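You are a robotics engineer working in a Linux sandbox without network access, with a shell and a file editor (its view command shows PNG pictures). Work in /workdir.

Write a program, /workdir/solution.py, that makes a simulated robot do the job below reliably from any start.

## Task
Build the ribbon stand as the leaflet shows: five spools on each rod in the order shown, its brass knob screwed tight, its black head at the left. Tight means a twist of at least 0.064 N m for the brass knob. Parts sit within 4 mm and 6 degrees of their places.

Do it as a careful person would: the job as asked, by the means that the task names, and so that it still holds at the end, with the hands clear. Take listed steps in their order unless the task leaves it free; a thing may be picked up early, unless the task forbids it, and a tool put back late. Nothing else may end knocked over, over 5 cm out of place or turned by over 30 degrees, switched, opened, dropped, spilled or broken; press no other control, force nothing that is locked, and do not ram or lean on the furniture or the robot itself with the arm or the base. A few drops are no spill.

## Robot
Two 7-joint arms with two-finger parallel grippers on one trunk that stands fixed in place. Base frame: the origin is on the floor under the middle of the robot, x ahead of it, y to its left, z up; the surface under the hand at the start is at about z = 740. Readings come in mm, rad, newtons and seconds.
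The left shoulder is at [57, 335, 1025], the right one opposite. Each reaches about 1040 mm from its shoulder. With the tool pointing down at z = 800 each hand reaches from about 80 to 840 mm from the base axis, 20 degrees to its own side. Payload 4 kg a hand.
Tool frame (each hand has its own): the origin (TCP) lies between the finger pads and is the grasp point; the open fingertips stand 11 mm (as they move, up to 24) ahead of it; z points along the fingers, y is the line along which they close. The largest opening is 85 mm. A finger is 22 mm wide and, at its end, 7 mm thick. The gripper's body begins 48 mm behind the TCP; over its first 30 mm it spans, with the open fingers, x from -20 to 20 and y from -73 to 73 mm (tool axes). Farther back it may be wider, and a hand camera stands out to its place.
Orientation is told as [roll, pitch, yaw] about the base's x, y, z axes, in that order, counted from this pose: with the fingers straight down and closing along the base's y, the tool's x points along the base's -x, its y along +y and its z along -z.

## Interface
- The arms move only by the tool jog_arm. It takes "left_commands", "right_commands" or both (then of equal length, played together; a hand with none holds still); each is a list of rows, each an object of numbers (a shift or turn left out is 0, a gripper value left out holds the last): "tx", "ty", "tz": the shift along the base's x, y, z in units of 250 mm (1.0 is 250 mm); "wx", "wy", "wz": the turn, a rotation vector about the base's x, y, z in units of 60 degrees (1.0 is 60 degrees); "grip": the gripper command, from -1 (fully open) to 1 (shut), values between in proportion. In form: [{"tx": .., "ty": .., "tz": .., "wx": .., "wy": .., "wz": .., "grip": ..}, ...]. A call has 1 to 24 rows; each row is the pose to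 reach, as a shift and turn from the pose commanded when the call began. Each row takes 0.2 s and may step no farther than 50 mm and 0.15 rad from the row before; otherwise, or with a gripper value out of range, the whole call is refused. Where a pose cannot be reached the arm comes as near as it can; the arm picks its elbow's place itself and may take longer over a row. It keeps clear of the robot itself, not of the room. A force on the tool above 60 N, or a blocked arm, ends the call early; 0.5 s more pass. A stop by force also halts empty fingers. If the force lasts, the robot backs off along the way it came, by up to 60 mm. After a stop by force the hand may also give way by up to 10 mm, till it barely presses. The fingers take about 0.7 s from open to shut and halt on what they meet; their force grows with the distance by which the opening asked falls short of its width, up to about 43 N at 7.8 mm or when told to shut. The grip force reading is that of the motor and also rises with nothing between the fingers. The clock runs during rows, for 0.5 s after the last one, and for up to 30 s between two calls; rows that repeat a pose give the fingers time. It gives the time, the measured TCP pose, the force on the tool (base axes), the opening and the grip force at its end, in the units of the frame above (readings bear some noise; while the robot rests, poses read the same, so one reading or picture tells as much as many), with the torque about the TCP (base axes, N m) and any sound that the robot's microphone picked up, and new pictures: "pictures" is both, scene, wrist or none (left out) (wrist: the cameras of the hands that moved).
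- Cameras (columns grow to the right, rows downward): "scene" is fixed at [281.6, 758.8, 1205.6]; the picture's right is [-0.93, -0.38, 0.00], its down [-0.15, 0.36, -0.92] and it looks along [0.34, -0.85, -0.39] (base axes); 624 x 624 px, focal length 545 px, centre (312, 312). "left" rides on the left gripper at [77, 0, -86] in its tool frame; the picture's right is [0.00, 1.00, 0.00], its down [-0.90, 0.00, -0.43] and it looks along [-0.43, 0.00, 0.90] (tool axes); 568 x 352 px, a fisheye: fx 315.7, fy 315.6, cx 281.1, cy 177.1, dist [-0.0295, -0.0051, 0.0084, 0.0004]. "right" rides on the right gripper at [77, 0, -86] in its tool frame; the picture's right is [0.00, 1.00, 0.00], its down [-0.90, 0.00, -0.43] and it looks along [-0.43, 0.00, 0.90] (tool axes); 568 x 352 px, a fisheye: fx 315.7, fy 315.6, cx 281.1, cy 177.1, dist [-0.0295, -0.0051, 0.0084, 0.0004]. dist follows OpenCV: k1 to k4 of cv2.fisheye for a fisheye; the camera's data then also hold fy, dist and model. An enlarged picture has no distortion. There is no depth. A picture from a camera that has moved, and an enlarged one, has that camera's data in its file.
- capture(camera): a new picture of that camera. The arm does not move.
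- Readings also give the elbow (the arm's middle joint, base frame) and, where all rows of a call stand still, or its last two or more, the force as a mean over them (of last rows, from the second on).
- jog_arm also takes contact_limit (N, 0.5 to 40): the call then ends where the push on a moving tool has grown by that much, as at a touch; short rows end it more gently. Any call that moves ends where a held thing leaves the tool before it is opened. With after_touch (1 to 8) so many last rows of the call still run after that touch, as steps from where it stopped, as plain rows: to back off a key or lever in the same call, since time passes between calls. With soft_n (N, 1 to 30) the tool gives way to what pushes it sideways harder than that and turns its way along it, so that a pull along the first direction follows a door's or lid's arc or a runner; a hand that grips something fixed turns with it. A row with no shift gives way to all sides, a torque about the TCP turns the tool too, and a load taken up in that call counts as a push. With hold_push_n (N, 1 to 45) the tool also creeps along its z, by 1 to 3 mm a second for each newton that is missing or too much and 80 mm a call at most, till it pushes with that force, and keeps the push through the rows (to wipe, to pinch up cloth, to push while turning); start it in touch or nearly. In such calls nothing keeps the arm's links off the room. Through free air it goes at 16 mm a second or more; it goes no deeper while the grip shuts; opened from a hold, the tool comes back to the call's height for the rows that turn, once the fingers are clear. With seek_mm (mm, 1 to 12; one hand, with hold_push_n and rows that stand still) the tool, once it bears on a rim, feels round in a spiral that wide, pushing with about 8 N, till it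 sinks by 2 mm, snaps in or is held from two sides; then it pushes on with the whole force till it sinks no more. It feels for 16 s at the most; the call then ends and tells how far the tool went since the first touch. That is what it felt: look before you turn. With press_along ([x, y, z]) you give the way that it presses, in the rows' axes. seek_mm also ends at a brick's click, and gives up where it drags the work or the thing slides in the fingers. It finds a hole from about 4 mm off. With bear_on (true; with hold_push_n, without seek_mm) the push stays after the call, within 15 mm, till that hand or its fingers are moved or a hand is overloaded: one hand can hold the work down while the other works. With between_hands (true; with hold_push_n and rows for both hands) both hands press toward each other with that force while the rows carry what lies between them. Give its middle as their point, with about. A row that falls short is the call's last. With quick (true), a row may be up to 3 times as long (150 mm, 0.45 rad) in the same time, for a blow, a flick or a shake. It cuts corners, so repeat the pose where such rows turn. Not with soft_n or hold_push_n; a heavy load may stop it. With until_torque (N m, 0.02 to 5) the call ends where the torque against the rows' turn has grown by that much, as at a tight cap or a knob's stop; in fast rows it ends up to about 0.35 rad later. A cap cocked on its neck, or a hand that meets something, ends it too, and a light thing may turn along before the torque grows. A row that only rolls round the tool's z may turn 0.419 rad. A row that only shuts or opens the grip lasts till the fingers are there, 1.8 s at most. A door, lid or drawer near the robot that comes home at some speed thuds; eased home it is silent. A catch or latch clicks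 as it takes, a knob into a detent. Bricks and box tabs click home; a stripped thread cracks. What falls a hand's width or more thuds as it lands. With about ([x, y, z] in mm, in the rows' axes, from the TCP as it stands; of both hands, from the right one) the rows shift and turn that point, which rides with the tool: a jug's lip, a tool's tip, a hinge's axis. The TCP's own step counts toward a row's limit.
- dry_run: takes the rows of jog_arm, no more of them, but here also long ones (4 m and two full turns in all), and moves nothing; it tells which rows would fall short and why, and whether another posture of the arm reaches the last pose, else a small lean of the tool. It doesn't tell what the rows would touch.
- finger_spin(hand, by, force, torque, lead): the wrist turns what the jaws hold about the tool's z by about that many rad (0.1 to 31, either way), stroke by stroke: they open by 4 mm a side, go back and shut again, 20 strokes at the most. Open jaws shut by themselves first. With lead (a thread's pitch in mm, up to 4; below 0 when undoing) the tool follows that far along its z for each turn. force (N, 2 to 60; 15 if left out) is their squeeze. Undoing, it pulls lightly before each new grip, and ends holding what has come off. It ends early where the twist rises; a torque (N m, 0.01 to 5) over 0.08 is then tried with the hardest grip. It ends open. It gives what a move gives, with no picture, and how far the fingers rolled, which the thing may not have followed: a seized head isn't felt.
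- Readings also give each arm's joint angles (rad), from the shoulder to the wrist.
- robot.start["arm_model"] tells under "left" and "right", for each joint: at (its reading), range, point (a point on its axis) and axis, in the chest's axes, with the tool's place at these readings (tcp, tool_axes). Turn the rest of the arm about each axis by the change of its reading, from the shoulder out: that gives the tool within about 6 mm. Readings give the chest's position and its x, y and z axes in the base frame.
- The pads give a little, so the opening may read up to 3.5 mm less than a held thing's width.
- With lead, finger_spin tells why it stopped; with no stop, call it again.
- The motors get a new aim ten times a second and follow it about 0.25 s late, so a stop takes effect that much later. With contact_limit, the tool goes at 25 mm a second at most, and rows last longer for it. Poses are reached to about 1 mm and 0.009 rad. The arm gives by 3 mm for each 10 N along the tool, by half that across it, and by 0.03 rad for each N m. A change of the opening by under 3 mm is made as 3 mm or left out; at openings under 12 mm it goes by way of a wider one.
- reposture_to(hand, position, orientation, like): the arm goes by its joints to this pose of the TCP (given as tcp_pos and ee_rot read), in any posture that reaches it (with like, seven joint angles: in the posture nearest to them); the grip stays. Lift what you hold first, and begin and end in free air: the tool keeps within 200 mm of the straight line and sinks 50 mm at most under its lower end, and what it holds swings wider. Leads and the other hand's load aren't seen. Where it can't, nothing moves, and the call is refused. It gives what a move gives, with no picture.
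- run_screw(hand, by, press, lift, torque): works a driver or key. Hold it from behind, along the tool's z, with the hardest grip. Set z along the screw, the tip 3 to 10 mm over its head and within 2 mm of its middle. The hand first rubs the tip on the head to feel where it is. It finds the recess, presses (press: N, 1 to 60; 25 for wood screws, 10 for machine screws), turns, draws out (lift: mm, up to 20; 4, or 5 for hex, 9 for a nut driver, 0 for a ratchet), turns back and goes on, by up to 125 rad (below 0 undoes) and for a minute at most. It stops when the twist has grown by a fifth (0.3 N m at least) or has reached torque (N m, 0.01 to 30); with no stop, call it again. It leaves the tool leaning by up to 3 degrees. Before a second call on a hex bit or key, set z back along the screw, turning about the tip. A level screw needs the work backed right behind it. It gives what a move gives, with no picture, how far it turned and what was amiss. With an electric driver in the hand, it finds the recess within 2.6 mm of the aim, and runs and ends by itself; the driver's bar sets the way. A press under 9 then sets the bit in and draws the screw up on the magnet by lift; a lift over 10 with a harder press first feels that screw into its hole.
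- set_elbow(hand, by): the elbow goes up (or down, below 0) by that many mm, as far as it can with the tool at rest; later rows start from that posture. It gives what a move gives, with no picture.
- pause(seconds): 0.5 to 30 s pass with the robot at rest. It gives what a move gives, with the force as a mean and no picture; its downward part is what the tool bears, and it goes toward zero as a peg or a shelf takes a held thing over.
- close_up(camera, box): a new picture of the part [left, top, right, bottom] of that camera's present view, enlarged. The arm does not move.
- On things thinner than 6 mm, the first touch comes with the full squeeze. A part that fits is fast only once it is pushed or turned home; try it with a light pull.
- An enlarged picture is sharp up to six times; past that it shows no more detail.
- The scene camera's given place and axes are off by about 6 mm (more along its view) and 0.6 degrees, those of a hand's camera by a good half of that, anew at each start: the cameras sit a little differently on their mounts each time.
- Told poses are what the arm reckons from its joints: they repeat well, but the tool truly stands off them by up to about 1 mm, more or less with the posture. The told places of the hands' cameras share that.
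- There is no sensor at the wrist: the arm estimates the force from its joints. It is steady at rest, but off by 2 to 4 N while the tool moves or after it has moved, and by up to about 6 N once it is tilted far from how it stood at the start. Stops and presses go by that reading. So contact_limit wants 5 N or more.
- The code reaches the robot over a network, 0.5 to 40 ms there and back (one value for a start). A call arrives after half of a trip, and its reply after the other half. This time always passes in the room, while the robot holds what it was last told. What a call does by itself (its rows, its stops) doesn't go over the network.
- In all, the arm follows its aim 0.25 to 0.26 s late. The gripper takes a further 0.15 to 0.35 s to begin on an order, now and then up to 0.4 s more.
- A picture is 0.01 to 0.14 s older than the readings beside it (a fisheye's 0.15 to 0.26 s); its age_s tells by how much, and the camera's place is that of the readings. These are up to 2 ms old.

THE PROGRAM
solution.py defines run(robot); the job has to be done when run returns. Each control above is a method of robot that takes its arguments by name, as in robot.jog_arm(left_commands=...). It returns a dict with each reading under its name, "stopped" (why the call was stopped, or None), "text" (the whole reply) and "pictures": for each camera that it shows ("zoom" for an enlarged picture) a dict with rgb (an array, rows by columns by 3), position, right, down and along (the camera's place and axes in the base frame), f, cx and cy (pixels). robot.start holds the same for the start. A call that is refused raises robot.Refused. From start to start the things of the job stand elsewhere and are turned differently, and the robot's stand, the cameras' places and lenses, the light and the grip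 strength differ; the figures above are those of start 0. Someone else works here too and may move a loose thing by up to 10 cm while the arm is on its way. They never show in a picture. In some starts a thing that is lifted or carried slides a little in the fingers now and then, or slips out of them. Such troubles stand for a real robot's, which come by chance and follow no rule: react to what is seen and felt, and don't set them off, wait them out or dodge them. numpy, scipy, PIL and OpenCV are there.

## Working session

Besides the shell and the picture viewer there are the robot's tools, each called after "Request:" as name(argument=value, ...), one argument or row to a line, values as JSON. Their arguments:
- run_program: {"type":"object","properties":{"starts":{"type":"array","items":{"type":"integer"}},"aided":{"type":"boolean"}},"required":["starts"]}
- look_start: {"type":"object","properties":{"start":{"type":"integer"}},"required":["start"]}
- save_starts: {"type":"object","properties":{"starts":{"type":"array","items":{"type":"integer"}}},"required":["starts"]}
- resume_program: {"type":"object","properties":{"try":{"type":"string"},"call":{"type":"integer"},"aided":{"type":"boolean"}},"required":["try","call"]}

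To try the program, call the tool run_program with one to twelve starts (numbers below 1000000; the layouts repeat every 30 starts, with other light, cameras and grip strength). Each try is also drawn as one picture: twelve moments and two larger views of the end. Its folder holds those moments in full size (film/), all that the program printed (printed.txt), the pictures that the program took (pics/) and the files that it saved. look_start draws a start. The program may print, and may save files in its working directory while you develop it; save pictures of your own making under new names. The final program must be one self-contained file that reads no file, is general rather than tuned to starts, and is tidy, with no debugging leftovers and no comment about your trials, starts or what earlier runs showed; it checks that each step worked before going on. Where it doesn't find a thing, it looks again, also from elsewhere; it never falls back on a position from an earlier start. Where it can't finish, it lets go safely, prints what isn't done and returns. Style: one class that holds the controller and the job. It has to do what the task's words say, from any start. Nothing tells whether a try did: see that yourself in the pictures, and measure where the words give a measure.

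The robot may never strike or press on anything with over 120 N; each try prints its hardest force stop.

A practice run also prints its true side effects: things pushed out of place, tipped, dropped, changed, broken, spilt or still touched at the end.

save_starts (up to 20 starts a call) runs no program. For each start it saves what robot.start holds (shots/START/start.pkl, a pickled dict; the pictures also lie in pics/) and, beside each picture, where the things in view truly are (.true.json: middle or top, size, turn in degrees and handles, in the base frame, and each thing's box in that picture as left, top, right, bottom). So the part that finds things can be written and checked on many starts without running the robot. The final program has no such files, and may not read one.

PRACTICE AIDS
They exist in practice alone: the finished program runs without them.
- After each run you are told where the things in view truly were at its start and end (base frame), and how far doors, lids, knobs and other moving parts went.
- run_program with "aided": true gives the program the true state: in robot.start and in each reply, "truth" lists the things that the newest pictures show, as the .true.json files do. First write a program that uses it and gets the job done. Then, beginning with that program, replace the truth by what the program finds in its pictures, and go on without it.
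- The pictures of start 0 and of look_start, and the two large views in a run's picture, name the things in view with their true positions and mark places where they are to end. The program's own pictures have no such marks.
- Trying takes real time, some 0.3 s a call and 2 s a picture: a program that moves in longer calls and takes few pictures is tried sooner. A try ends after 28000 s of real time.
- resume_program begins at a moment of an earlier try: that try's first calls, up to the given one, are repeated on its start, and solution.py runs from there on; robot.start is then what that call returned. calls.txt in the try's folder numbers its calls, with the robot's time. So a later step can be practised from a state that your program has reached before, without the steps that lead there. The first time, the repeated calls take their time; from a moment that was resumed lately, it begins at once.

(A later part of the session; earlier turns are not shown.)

```bash
cd /workdir; ls; cat src/00_head.py
```

```text
build.py
core.py
e1.py
e10.py
e2.py
e3.py
e4.py
e5.py
e6.py
e7.py
e8.py
e9.py
kin0.py
lib0.py
mont.py
off.py
pics
plotl.py
rect.py
runs
shots
solution.py
src
start0
t.py
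t1.py
truth.py
v
"""Builds the ribbon stand of the leaflet: two panels, two rods with five spools each, two knobs.

Lengths are in mm and poses are 4 x 4 matrices in the robot's base frame. A round part has its
origin in the middle of its underside and z along its axis. The base has its origin in the middle
of its top, x to the right and y to the rear; a panel has the same axes, with its origin between
the shoulders that rest on the base.
"""
from types import SimpleNamespace

import cv2
import numpy as np
from scipy.ndimage import map_coordinates
from scipy.optimize import least_squares
from scipy.spatial.transform import Rotation

TABLE = 740.0
BENCH = ((330, 960), (-680, 620))
UP = np.array([0.0, 0.0, 1.0])
SIDE = {"left": 1, "right": -1}

# Colours of the ribbons, as multiples of the mat's red, green and blue.
RIBBONS = {
    "red": (1.22, 0.42, 0.45), "orange": (1.34, 0.86, 0.54), "yellow": (1.32, 1.18, 0.56),
    "green": (0.54, 0.94, 0.53), "teal": (0.39, 0.88, 0.95), "black": (0.41, 0.39, 0.41),
    "blue": (0.46, 0.57, 1.12), "purple": (0.82, 0.46, 1.02), "pink": (1.32, 0.97, 1.15),
    "white": (1.33, 1.28, 1.35),
}

PANEL_OUTLINE = [(-64, 0), (-64, 69), (-50.5, 69), (-47.5, 65), (-47.5, 44), (-32.5, 44), (-32.5, 65),
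                 (-29.5, 69), (-13.5, 69), (18, 123), (29.5, 123), (32.5, 119), (32.5, 99), (47.5, 99),
                 (47.5, 119), (50.5, 123), (64, 123), (64, 0)]
SLOTS = [(x, y, half) for x in (-67, 67) for y, half in ((25, 23.5), (-38, 10.5))]


def pose(p=(0, 0, 0), turn=(0, 0, 0)):
    T = np.eye(4)
    T[:3, :3], T[:3, 3] = Rotation.from_rotvec(turn).as_matrix(), p
    return T


def yawed(x, y, z, yaw):
    return pose((x, y, z), (0, 0, yaw))


def apply(T, points):
    return np.asarray(points, float) @ T[:3, :3].T + T[:3, 3]


def nudged(T, step, about=None):
    """T, shifted by step[:3] and turned by step[3:] (base axes) about its origin or another point."""
    about = T[:3, 3] if about is None else about
    return pose(about + step[:3], step[3:]) @ pose(-about) @ T


def turn_between(A, B):
    return Rotation.from_matrix(B[:3, :3] @ A[:3, :3].T).as_rotvec()


def heading(v):
    return np.arctan2(v[1], v[0])


def wrap(angle):
    return (angle + np.pi) % (2 * np.pi) - np.pi


def unit(v):
    return v / np.maximum(np.linalg.norm(v, axis=-1, keepdims=True), 1e-9)


def circle(radius, count=24):
    a = np.arange(count) * 2 * np.pi / count
    return radius * np.c_[np.cos(a), np.sin(a), 0 * a]


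def grid(xs, ys, zs=0.0):
    return np.stack(np.meshgrid(xs, ys, zs, indexing="ij"), -1).reshape(-1, 3).astype(float)


# A solid is (pose, half sizes, round). An edge sample is (point, tangent, the normals of its two faces).

def box(xs, ys, zs):
    span = np.array([xs, ys, zs], float)
    return pose(span.mean(1)), np.ptp(span, axis=1) / 2, False


def drum(radius, low, high):
    return box((-radius, radius), (-radius, radius), (low, high))[:2] + (True,)


def placed(T, solids):
    return [(T @ P, half, is_round) for P, half, is_round in solids]


def gap(solids, points):
    """Distance from each point to the nearest solid, below zero inside it."""
    least = np.full(points.shape[:-1], 1e3)
    for T, half, is_round in solids:
        q = np.abs((points - T[:3, 3]) @ T[:3, :3])
        x, y, z = q[..., 0], q[..., 1], q[..., 2] - half[2]
        x, y = (np.hypot(x, y) - half[0], np.full_like(z, -1e3)) if is_round else (x - half[0], y - half[1])
        outside = np.sqrt(np.maximum(x, 0) ** 2 + np.maximum(y, 0) ** 2 + np.maximum(z, 0) ** 2)
        least = np.minimum(least, outside + np.minimum(np.maximum(np.maximum(x, y), z), 0))
    return least


def rim(radius, z, face=1, wall=True, count=32):
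    out = circle(1, count)
    normal = 0 * out + face * UP
    return np.stack([radius * out + z * UP, np.cross(UP, out), normal, out if wall else normal], 1)


def line(a, b, first, second, pitch=4.0, inset=1.5):
    a, b = np.array(a, float), np.array(b, float)
    length = np.linalg.norm(b - a)
    along = np.linspace(inset, length - inset, max(2, int(length / pitch)))
    return np.array([[a + s * (b - a) / length, (b - a) / length, first, second] for s in along])


def rectangle(x, y, half_x, half_y, z=0.0, face=1, wall=False, inset=1.5):
    corners = np.array([(1, -1, 0), (1, 1, 0), (-1, 1, 0), (-1, -1, 0)]) * (half_x, half_y, 0) + (x, y, z)
    return np.concatenate([line(a, b, face * UP, np.cross(unit(b - a), UP) if wall else face * UP, inset=inset)
                           for a, b in zip(corners, np.roll(corners, -1, 0))])


def panel_edges():
    right = np.array([1.0, 0, 0])
    corners = np.c_[np.zeros(len(PANEL_OUTLINE)), PANEL_OUTLINE]
    normals = np.cross(right, unit(np.diff(corners, axis=0)))
    faces = [line(a + 4.5 * s * right, b + 4.5 * s * right, s * right, n)
             for a, b, n in zip(corners, corners[1:], normals) for s in (-1, 1)]
    across = [line(c - 4.5 * right, c + 4.5 * right, m, n, pitch=1.5)
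              for c, m, n in zip(corners[1:], normals, normals[1:])]
    return np.concatenate(faces + across)


SOLIDS = {
    "spool": [drum(27, 0, 22)],
    "knob": [drum(12, 0, 3), drum(7, 3, 15), drum(14, 15, 28)],
    "rod": [drum(19, 0, 14), drum(7, 14, 25), drum(12, 25, 28), drum(5, 28, 142), drum(3, 142, 152)],
    "base": [box((-95, 95), (-75, 75), (-18, 0))],
    "panel": [box((-4.5, 4.5), ys, zs) for ys, zs in (
        ((-64, 64), (0, 44)), ((-64, -48.5), (0, 69)), ((-31.5, 64), (0, 69)), ((18, 64), (0, 99)),
        ((18, 31.5), (0, 123)), ((48.5, 64), (0, 123)), ((-48, 48), (-16, 0)))]
    + [(pose((0, 14.3, 89), (-0.528, 0, 0)), np.array([4.5, 14, 31]), False)],
}
EDGES = {
    "spool": np.concatenate([rim(27, 22), rim(21.5, 22, wall=False), rim(10.7, 22, wall=False, count=20),
                             rim(6, 22, wall=False, count=16)]),
    "knob": np.concatenate([rim(13.5, 27.5), rim(14, 15, -1), rim(12, 3), rim(12, 0, -1)]),
    "rod": np.concatenate([rim(18.7, 13.5), rim(19, 0, -1), rim(12, 28), rim(2.5, 152, count=12)]),
    "base": np.concatenate([rectangle(x, y, 5, half) for x, y, half in SLOTS]
                           + [rectangle(0, -62.3, 30, 8), rectangle(0, 0, 95, 75, wall=True, inset=10),
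                              rectangle(0, 0, 95, 75, -18, -1, wall=True, inset=10)]),
    "panel": panel_edges(),
}


def rings(radii, z):
    return np.concatenate([circle(r, 16) + z * UP for r in radii])


def upright_panel(points, xs=(0,)):
    return np.array([(x, y, z + 22) for x in xs for y, z in points], float)


PANEL_WOOD = [(56, 116), (24, 116), (58, 92), (38, 92), (10, 92), (-22, 62), (-56, 62), (0, 62), (30, 62), (58, 62)]
PANEL_AIR = [(-12, 92), (-35, 92), (-58, 92), (0, 116), (-25, 116), (-56, 116), (74, 116), (74, 62), (-74, 62)]

# How each part can lie: its pose over the table, whether its yaw matters, the least score of a find, and the
# marks that it is found by, as (trait, weight, points over the table).
LIES = {
    "spool": [(pose(), False, 0.3, [("light", 1, rings([8.3], 22)), ("light", -1, rings([0, 2.5], 22)),
                                    ("light", 0.5, rings([24], 22)), ("light", -0.5, rings([31], 22))])],
    "knob": [(pose(), False, 0.45, [("brass", 1, rings([4, 10], 28)), ("brass", -1, rings([22, 27], 28))])],
    "rod": [(pose(), False, 0.35, [("dark", 1, rings([11, 16], 10)), ("dark", -1, rings([24, 29], 10))])],
    "base": [(pose(18 * UP), True, 0.9, [
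        ("warm", 1, np.r_[grid([-84, -45, 0, 45, 84], [-40, 0, 35, 66], 18), grid([-84, -50, 50, 84], [-66], 18)]),
        ("warm", -0.7, np.r_[grid([-106, 106], [-60, -20, 20, 60], 18), grid([-80, -30, 30, 80], [-86, 86], 18)]),
        ("dark", 0.3, grid([-67, 67], [-38, 10, 25, 40], 18)), ("blue", 0.6, grid([-26, -13, 0, 13, 26], [-62], 18))])],
    "panel": [(pose(22 * UP), True, 0.35, [
        ("warm", 1, upright_panel(PANEL_WOOD)), ("warm", -0.5, upright_panel(PANEL_WOOD, (-14, 14))),
        ("warm", -0.5, upright_panel(PANEL_AIR))])],
}


def ramp(value, low, high):
    return np.clip((value - low) / (high - low), 0, 1)


def trait(name, colours):
    red, blue = colours[..., 0], colours[..., 2]
    warmth = (red - blue) / (red + blue + 0.1)
    if name == "light":
        return np.minimum(colours.min(-1), 1.4)
    if name == "dark":
        return ramp(colours.max(-1), 0.8, 0.6) * ramp(np.abs(warmth), 0.2, 0.1)
    if name == "brass":
        return np.maximum(ramp(warmth, 0.04, 0.12), ramp(colours.min(-1), 1.15, 1.25))
    return ramp(warmth, 0.05, 0.13) if name == "warm" else ramp(warmth, -0.05, -0.2)


def hand_solids(opening):
    """Fingers, linkage, body, camera and wrist in the tool's frame."""
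    tip, w = 24 - 13 * (opening / 85) ** 2.6, opening / 2
    solids = [box((-22, 22), (-42, 42), (-130, -55)), box((-56, -20), (-25, 25), (-112, -68)),
              box((20, 105), (-20, 20), (-125, -88)), box((20, 95), (-48, 48), (-175, -135)),
              drum(47, -350, -130)]
    for s in (-1, 1):
        solids += [box((-11, 11), (s * w, s * (w + 7)), (tip - 38, tip)),
                   box((-9, 9), (s * (w + 5), s * (w + 13)), (tip - 40, tip - 14)),
                   box((-14, 14), (s * (w + 2), s * (w + 24)), (tip - 62, tip - 40)),
                   box((-20, 20), (s * 10, s * (56 + opening / 5)), (-100, tip - 60))]
    return solids


class RibbonStand:
    """The controller of both arms and their cameras, and the job."""

    def __init__(self, robot):
        self.robot = robot
        self.reading = robot.start
        self.aim = {hand: self.tool(hand) for hand in SIDE}
        self.mount = {hand: np.zeros(6) for hand in SIDE}
        self.mat = {}
        self.things = []

    def tool(self, hand):
        T = pose(self.reading[hand + "_tcp_pos"])
        T[:3, :3] = Rotation.from_euler("xyz", self.reading[hand + "_ee_rot"]).as_matrix() * (-1, 1, -1)
        return T

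    def opening(self, hand):
        return self.reading[hand + "_width"]
```

```bash
cd /workdir; cat src/10_eyes.py src/12_find.py; cat build.py off.py t1.py
```

```text
    # ---- Cameras

    def view(self, hand, picture):
        """A hand camera's picture, with what stood in front of it and its colours relative to the mat."""
        told = pose(picture["position"])
        told[:3, :3] = np.transpose([picture["right"], picture["down"], picture["along"]])
        view = SimpleNamespace(hand=hand, told=told, lens=picture, rgb=picture["rgb"].astype(np.float32),
                               tool=self.tool(hand), opening=self.opening(hand))
        view.blind = np.zeros(view.rgb.shape[:2], np.uint8)
        for T, half, _ in placed(view.tool, hand_solids(view.opening)[5:]):
            corners = apply(T, grid(*[(-h - 1, h + 1) for h in half]))
            cv2.fillConvexPoly(view.blind, cv2.convexHull(self.project(view, corners).astype(np.int32)), 1)
        seen = self.sample(view, grid(np.arange(350, 850, 8), np.arange(-560, 520, 8), TABLE))
        seen = seen[np.isfinite(seen[:, 0])]
        if hand in self.mat:
            seen = seen[np.abs(unit(seen) - self.mat[hand]).max(1) < 0.03]
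        mat = np.median(seen, axis=0) if len(seen) > 20 else self.mat[hand] * 300
        self.mat.setdefault(hand, unit(mat))
        view.rgb /= mat.astype(np.float32)
        return view

    def camera(self, view):
        return view.told @ pose(self.mount[view.hand][:3], self.mount[view.hand][3:])

    def project(self, view, points):
        T, lens = self.camera(view), view.lens
        v = (points - T[:3, 3]) @ T[:3, :3]
        r = np.maximum(np.hypot(v[..., 0], v[..., 1]), 1e-6)
        angle = np.minimum(np.arctan2(r, v[..., 2]), 1.4)
        if lens.get("model") == "fisheye":
            spread = angle * np.polyval([*lens["dist"][::-1], 1], angle ** 2)
        else:
            spread = np.tan(angle)
        focal = (lens["f"], lens.get("fy", lens["f"]))
        return v[..., :2] * (spread / r)[..., None] * focal + (lens["cx"] - 0.5, lens["cy"] - 0.5)

    def in_sight(self, view, pixels):
        size = np.array(view.blind.shape[::-1])
        at = np.clip(np.rint(pixels).astype(int), 0, size - 1)
        return ((pixels > 2) & (pixels < size - 3)).all(-1) & (view.blind[at[..., 1], at[..., 0]] == 0)

    def sample(self, view, points):
        """The colours seen toward these points, NaN where the picture doesn't show them."""
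        pixels = self.project(view, points)
        seen = self.in_sight(view, pixels)
        colours = np.full(points.shape, np.nan, np.float32)
        colours[seen] = self.colours(view, pixels[seen])
        return colours

    @staticmethod
    def colours(view, pixels):
        at = np.moveaxis(pixels[..., ::-1], -1, 0)
        return np.stack([map_coordinates(view.rgb[..., c], at, order=1, mode="nearest") for c in range(3)], -1)

    # ---- Fitting a part's edges to pictures

    def visible_edges(self, view, kind, T, others=(), edges=None, masked=True):
        """Points and tangents, in the part's frame, of the outlines and markings that this view shows."""
        eye = apply(np.linalg.inv(T), self.camera(view)[:3, 3])
        edges = EDGES[kind] if edges is None else edges
        if kind in ("rod", "knob"):
            across = unit(np.cross(UP, eye))
            flanks = [line(apply(P, s * half[0] * across - half[2] * UP), apply(P, s * half[0] * across + half[2] * UP),
                           unit(eye), unit(eye), pitch=3, inset=1)
                      for P, half, _ in SOLIDS[kind] if half[2] > 4 for s in (-1, 1)]
            edges = np.concatenate([edges] + flanks)
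        sight = unit(eye - edges[:, 0])
        first, second = np.einsum("nij,nj->in", edges[:, 2:], sight)
        marking = (edges[:, 2] == edges[:, 3]).all(1)
        keep = np.where(marking, first > 0.2, (first * second < 0) | (np.minimum(first, second) > 0.35))
        keep &= np.abs(np.einsum("nj,nj->n", edges[:, 1], sight)) < 0.97
        pixels = self.project(view, apply(T, edges[:, 0]))
        size = np.array(view.blind.shape[::-1])
        keep &= self.in_sight(view, pixels) if masked else ((pixels > 2) & (pixels < size - 3)).all(-1)
        edges, sight = edges[keep], sight[keep]
        rays = edges[:, None, 0] + sight[:, None] * np.r_[2:40:2, 40:200:5][:, None]
        keep = gap(SOLIDS[kind], rays).min(1, initial=1) > -0.8
        if others:
            keep &= gap(others, apply(T, rays)).min(1, initial=1) > 1.5
        return edges[keep, :2]

    def fit(self, views, kind, T, slack, others=(), edges=None, masked=True):
        """Moves a part till its edges lie on those of the pictures.

        slack tells how far off the pose may be, in mm and rad along and about the part's own axes. Returns
        the pose and the share of its visible edges that were found.
        """
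        slack = np.array(slack, float)
        free = np.flatnonzero(slack)
        steps = np.eye(6)[free] * slack[free, None]
        models = [(view, self.visible_edges(view, kind, T, others, edges, masked)) for view in views]
        models = [(view, model) for view, model in models if len(model) > 8]
        if not models:
            return T, 0.0
        start, x = T, np.zeros(len(free))
        for reach in (14, 3, 2, 2):
            T = start @ pose(*np.split(x @ steps, 2))
            offsets = np.arange(-reach, reach + 0.1, 0.5)
            strength, slope = [], []
            for view, model in models:
                points = model[:, 0]
                pixels = self.project(view, apply(T, points))
                along = unit(self.project(view, apply(T, points + 0.1 * model[:, 1])) - pixels)
                normal = along[:, ::-1] * (1, -1)
                comb = pixels[:, None] + offsets[:, None] * normal[:, None]
                rise = sum(self.colours(view, comb + 0.75 * normal[:, None] + s * along[:, None])
                           - self.colours(view, comb - 0.75 * normal[:, None] + s * along[:, None]) for s in (-0.6, 0.6))
                strength.append(np.linalg.norm(rise, axis=-1) / 2)
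                slope.append(np.transpose([((self.project(view, apply(T @ pose(*np.split(0.01 * step, 2)), points))
                                             - pixels) * normal).sum(1) * 100 for step in steps]))
            strength, slope = np.concatenate(strength), np.concatenate(slope)
            rows = np.arange(len(slope))
            if reach > 3:
                x = self.best_shift(np.minimum(strength, 0.35), slope, reach)
                continue
            peak = strength[:, 1:-1].argmax(1) + 1
            before, top, after = (strength[rows, peak + k] for k in (-1, 0, 1))
            found = (top >= before) & (top >= after) & (top > 0.07)
            miss = offsets[peak] + 0.25 * (before - after) / np.minimum(before - 2 * top + after, -1e-6) * found
            change = np.zeros(len(free))
            for width in (2.0, 1.0, 0.6, 0.6):
                weight = found * np.minimum(top / 0.2, 1) / (1 + ((miss - slope @ change) / width) ** 2) ** 2
                change = np.linalg.solve(slope.T * weight @ slope + np.eye(len(free)), slope.T * weight @ miss - x)
            x = x + change
        self.residuals = (models, miss - slope @ change, found)
        return start @ pose(*np.split(x @ steps, 2)), np.mean(found & (np.abs(miss - slope @ change) < 1))

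    @staticmethod
    def best_shift(strength, slope, reach):
        """Coarse search, over the three freedoms that show most, for the shift that meets the strongest edges."""
        moves = np.abs(slope).mean(0)
        main = np.argsort(-moves)[:3]
        tries = np.zeros((1, slope.shape[1]))
        for k in main:
            count = int(min(moves[k] * 1.5, 7))
            values = np.arange(-count, count + 1) / max(count, 1)
            tries = (tries[:, None] + values[:, None] * np.eye(slope.shape[1])[k]).reshape(-1, slope.shape[1])
        strength = cv2.blur(strength, (3, 1))
        at = np.rint((tries @ slope.T + reach) * 2).astype(int)
        met = strength[np.arange(len(slope)), np.clip(at, 0, 4 * reach)] * ((at >= 0) & (at <= 4 * reach))
        return tries[np.argmax(met.mean(1) * (1 - 0.03 * (tries ** 2).sum(1)))]

    # ---- Finding the parts

    def candidates(self, views, kind, lie, area, count):
        """The poses in this area (x range, y range) that best meet the marks of a part that lies so."""
        rest, has_yaw, least, marks = lie
        cell = 3.0 if has_yaw else 2.0
        half = int(max(np.hypot(*points[:, :2].T).max() for _, _, points in marks) / cell) + 2
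        xs, ys = (np.arange(low - half * cell, high + half * cell, cell) for low, high in area)
        layers = {}
        for z in {z for _, _, points in marks for z in points[:, 2]}:
            colours = np.array([self.sample(view, grid(xs, ys, TABLE + z)) for view in views])
            seen = np.isfinite(colours[..., 0])
            for name in {name for name, _, points in marks if z in points[:, 2]}:
                total = np.nansum(trait(name, colours), axis=0)
                mean = np.where(seen.any(0), total / np.maximum(seen.sum(0), 1), 1.0 if name == "light" else 0.3)
                layers[name, z] = mean.reshape(len(xs), len(ys)).astype(np.float32)
        yaws = np.radians(np.arange(0, 360, 5)) if has_yaw else [0.0]
        scores = np.zeros((len(yaws), len(xs), len(ys)), np.float32)
        for score, yaw in zip(scores, yaws):
            kernels = {key: np.zeros((2 * half + 1, 2 * half + 1), np.float32) for key in layers}
            for name, weight, points in marks:
                for x, y, z in apply(yawed(0, 0, 0, yaw), points):
                    kernels[name, z][round(x / cell) + half, round(y / cell) + half] += weight / len(points)
            score += sum(cv2.filter2D(layers[key], -1, kernels[key]) for key in layers)
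        best = np.pad(scores.max(0)[half:-half, half:-half], half)
        found = []
        while len(found) < count and best.max() > least:
            i, j = np.unravel_index(best.argmax(), best.shape)
            found.append((yawed(xs[i], ys[j], TABLE, yaws[scores[:, i, j].argmax()]) @ rest, best[i, j]))
            cv2.circle(best, (int(j), int(i)), int(24 / cell), 0, -1)
        return found

    def ribbon(self, views, T):
        """The name of the colour that a spool's upper face shows, or None if it doesn't look like a spool."""
        names, shades = list(RIBBONS), np.array(list(RIBBONS.values()))
        ring, rims = (np.concatenate([self.sample(view, apply(T, rings(radii, 22))) for view in views])
                      for radii in ([14, 18], [8.4, 24]))
        ring, rims = ring[np.isfinite(ring[:, 0])], rims[np.isfinite(rims[:, 0])]
        if min(len(ring), len(rims)) < 10:
            return None
        ring, rims = np.median(ring, axis=0), np.median(rims, axis=0)
        if rims.min() < 0.75 or rims.min() < 0.72 * rims.max():
            return None
        misses = 3 * np.linalg.norm(unit(shades) - unit(ring), axis=1) + 0.5 * np.abs(
            shades.mean(1) / 1.3 - ring.mean() / rims.mean())
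        return names[misses.argmin()]

    def calibrate(self, views):
        """Finds how the hand cameras sit on their mounts from the spools and slots that several views show."""
        marks, sights = [], []
        for view in views:
            for T, _ in self.candidates([view], "spool", LIES["spool"][0], BENCH, 14):
                T, share = self.fit([view], "spool", T, (3, 3, 0, 0, 0, 0))
                if share > 0.85 and self.ribbon([view], T):
                    sights.append((view, apply(T, 22 * UP)))
        for T, _ in self.candidates(views, "base", LIES["base"][0], BENCH, 1):
            for view in views:
                seen, share = self.fit([view], "base", T, (8, 8, 4, 0, 0, 0.06))
                slots = apply(seen, [(x, y, 0) for x, y, _ in SLOTS])
                if share > 0.6:
                    sights += [(view, slot) for slot in slots[self.in_sight(view, self.project(view, slots))]]
        records = []
        for view, point in sights:
            near = [k for k, mark in enumerate(marks) if np.linalg.norm(mark - point) < 20]
            if not near:
                marks.append(np.r_[point[:2], TABLE + (22 if point[2] > TABLE + 21.99 else 18)])
            records.append((view, near[0] if near else len(marks) - 1, self.project(view, point)))
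        spread = np.tile([3, 3, 3, 0.006, 0.006, 0.006], 2)

        def misses(x):
            self.mount = dict(zip(SIDE, np.split(x[:12] * spread, 2)))
            points = np.array(marks) + np.c_[x[12:].reshape(-1, 2), np.zeros(len(marks))]
            return np.concatenate([(self.project(view, points[k]) - pixel) / 0.5 for view, k, pixel in records] + [x[:12]])

        if records:
            r = misses(least_squares(misses, np.zeros(12 + 2 * len(marks)), loss="soft_l1").x)
            self.cal = (len(records), sum(v.hand == 'left' for v, _, _ in records), np.abs(r[:-12]).mean() / 2)

import glob,sys
src=''.join(open(f).read() for f in sorted(glob.glob('/workdir/src/*.py')))
open('/workdir/core.py','w').write(src)
if len(sys.argv)>1:
    open('/workdir/solution.py','w').write(src+''.join('\n\n'+open(f).read() for f in sys.argv[1:] if f!='final'))
import pickle, numpy as np, cv2, subprocess, time
subprocess.run(['python3','/workdir/build.py'])
from core import *
from truth import layout
from mont import mont
np.set_printoptions(precision=2,suppress=True,linewidth=200)
class Off(RibbonStand):
    def __init__(s):
        s.mount={h:np.zeros(6) for h in SIDE}; s.mat={}; s.things=[]; s.held={h:None for h in SIDE}
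    def tool(s,h): return s._T
    def opening(s,h): return s._w
    def mk(s,h,pic,tool,w=85):
        T=pose(tool[0]); T[:3,:3]=tool[1]; s._T=T; s._w=w
        return s.view(h,pic)
    def load(s,f,h):
        p=pickle.load(open(f,'rb')); return s.mk(h,p,p['tool'],p['width'])
def survey(n):
    o=Off(); d=pickle.load(open(f'runs/017_start{n}/survey.pkl','rb'))
    return o,[o.mk(*v) for v in d['V']]
def draw(o,view,items,scale=2,crop=None,blind=True):
    im=np.clip(view.rgb*170,0,255).astype(np.uint8)[...,::-1].copy()
    im=cv2.resize(im,None,fx=scale,fy=scale,interpolation=cv2.INTER_CUBIC)
    if blind:
        for c in cv2.findContours(view.blind,cv2.RETR_LIST,cv2.CHAIN_APPROX_NONE)[0]: cv2.polylines(im,[((c+.5)*scale).astype(np.int32)],True,(0,255,255),1)
    U=[]
    for kind,T,*kw in items:
        m=o.visible_edges(view,kind,T,**(kw[0] if kw else {}))
        for u in o.project(view,apply(T,m[:,0])):
            U.append((u+.5)*scale); cv2.circle(im,tuple(np.rint(((u+.5)*scale-.5)*16).astype(int)),16,(0,0,255),-1,cv2.LINE_AA,4)
    if crop and U:
        U=np.array(U); a=np.maximum(U.min(0)-crop,0).astype(int); b=(U.max(0)+crop).astype(int); im=im[a[1]:b[1],a[0]:b[0]]
    return im
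def truthT(t):
    x,y,z=t['centre']; n=t['name']; a=np.radians(t['yaw'])
    if 'base' in n: return 'base',yawed(x,y,758,a)
    if 'panel' in n: return 'panel',yawed(x,y,762,a)
    return ('spool' if 'ribbon' in n else 'rod' if 'rod' in n else 'knob'),yawed(x,y,740,0)
from off import *
import sys
for n in [0,1,2,3,4,5,6,8,9,10,13,14]:
    o,V=survey(n); t0=time.time(); o.calibrate(V)
    print(n,'cal',o.cal,np.r_[o.mount['left'][:3],1e3*o.mount['left'][3:]],np.r_[o.mount['right'][:3],1e3*o.mount['right'][3:]],round(time.time()-t0,1))
    tru=[(t['name'],)+truthT(t) for t in layout(n)]
    for k,c in [('base',3),('panel',5),('spool',14),('rod',6),('knob',16)]:
        out=[]; t0=time.time()
        for T,sc in o.candidates(V,k,LIES[k][0],BENCH,c):
            T,sh=o.fit(V,k,T,[5,5,0,0,0,.08 if k in('base','panel') else 0])
            d=[(np.linalg.norm(T[:2,3]-U[:2,3]),nm,kk,U) for nm,kk,U in tru]; d=min(d,key=lambda e:e[0])
            if d[0]<8 and d[2]==k: out.append('%.2f/%.2f:%.1f%s'%(sc,sh,d[0],(o.ribbon(V,T) or '-')[:3]+('' if o.ribbon(V,T)==d[1].split()[0] else '!!') if k=='spool' else ',%.1f°'%np.degrees(turn_between(T,d[3])[2]) if k in('base','panel') else ''))
            elif not(k=='knob' and d[0]<50): out.append('[%.2f/%.2f %s %d]'%(sc,sh,d[1][:5],d[0]))
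        print('  ',k,round(time.time()-t0,1),' '.join(out))
```

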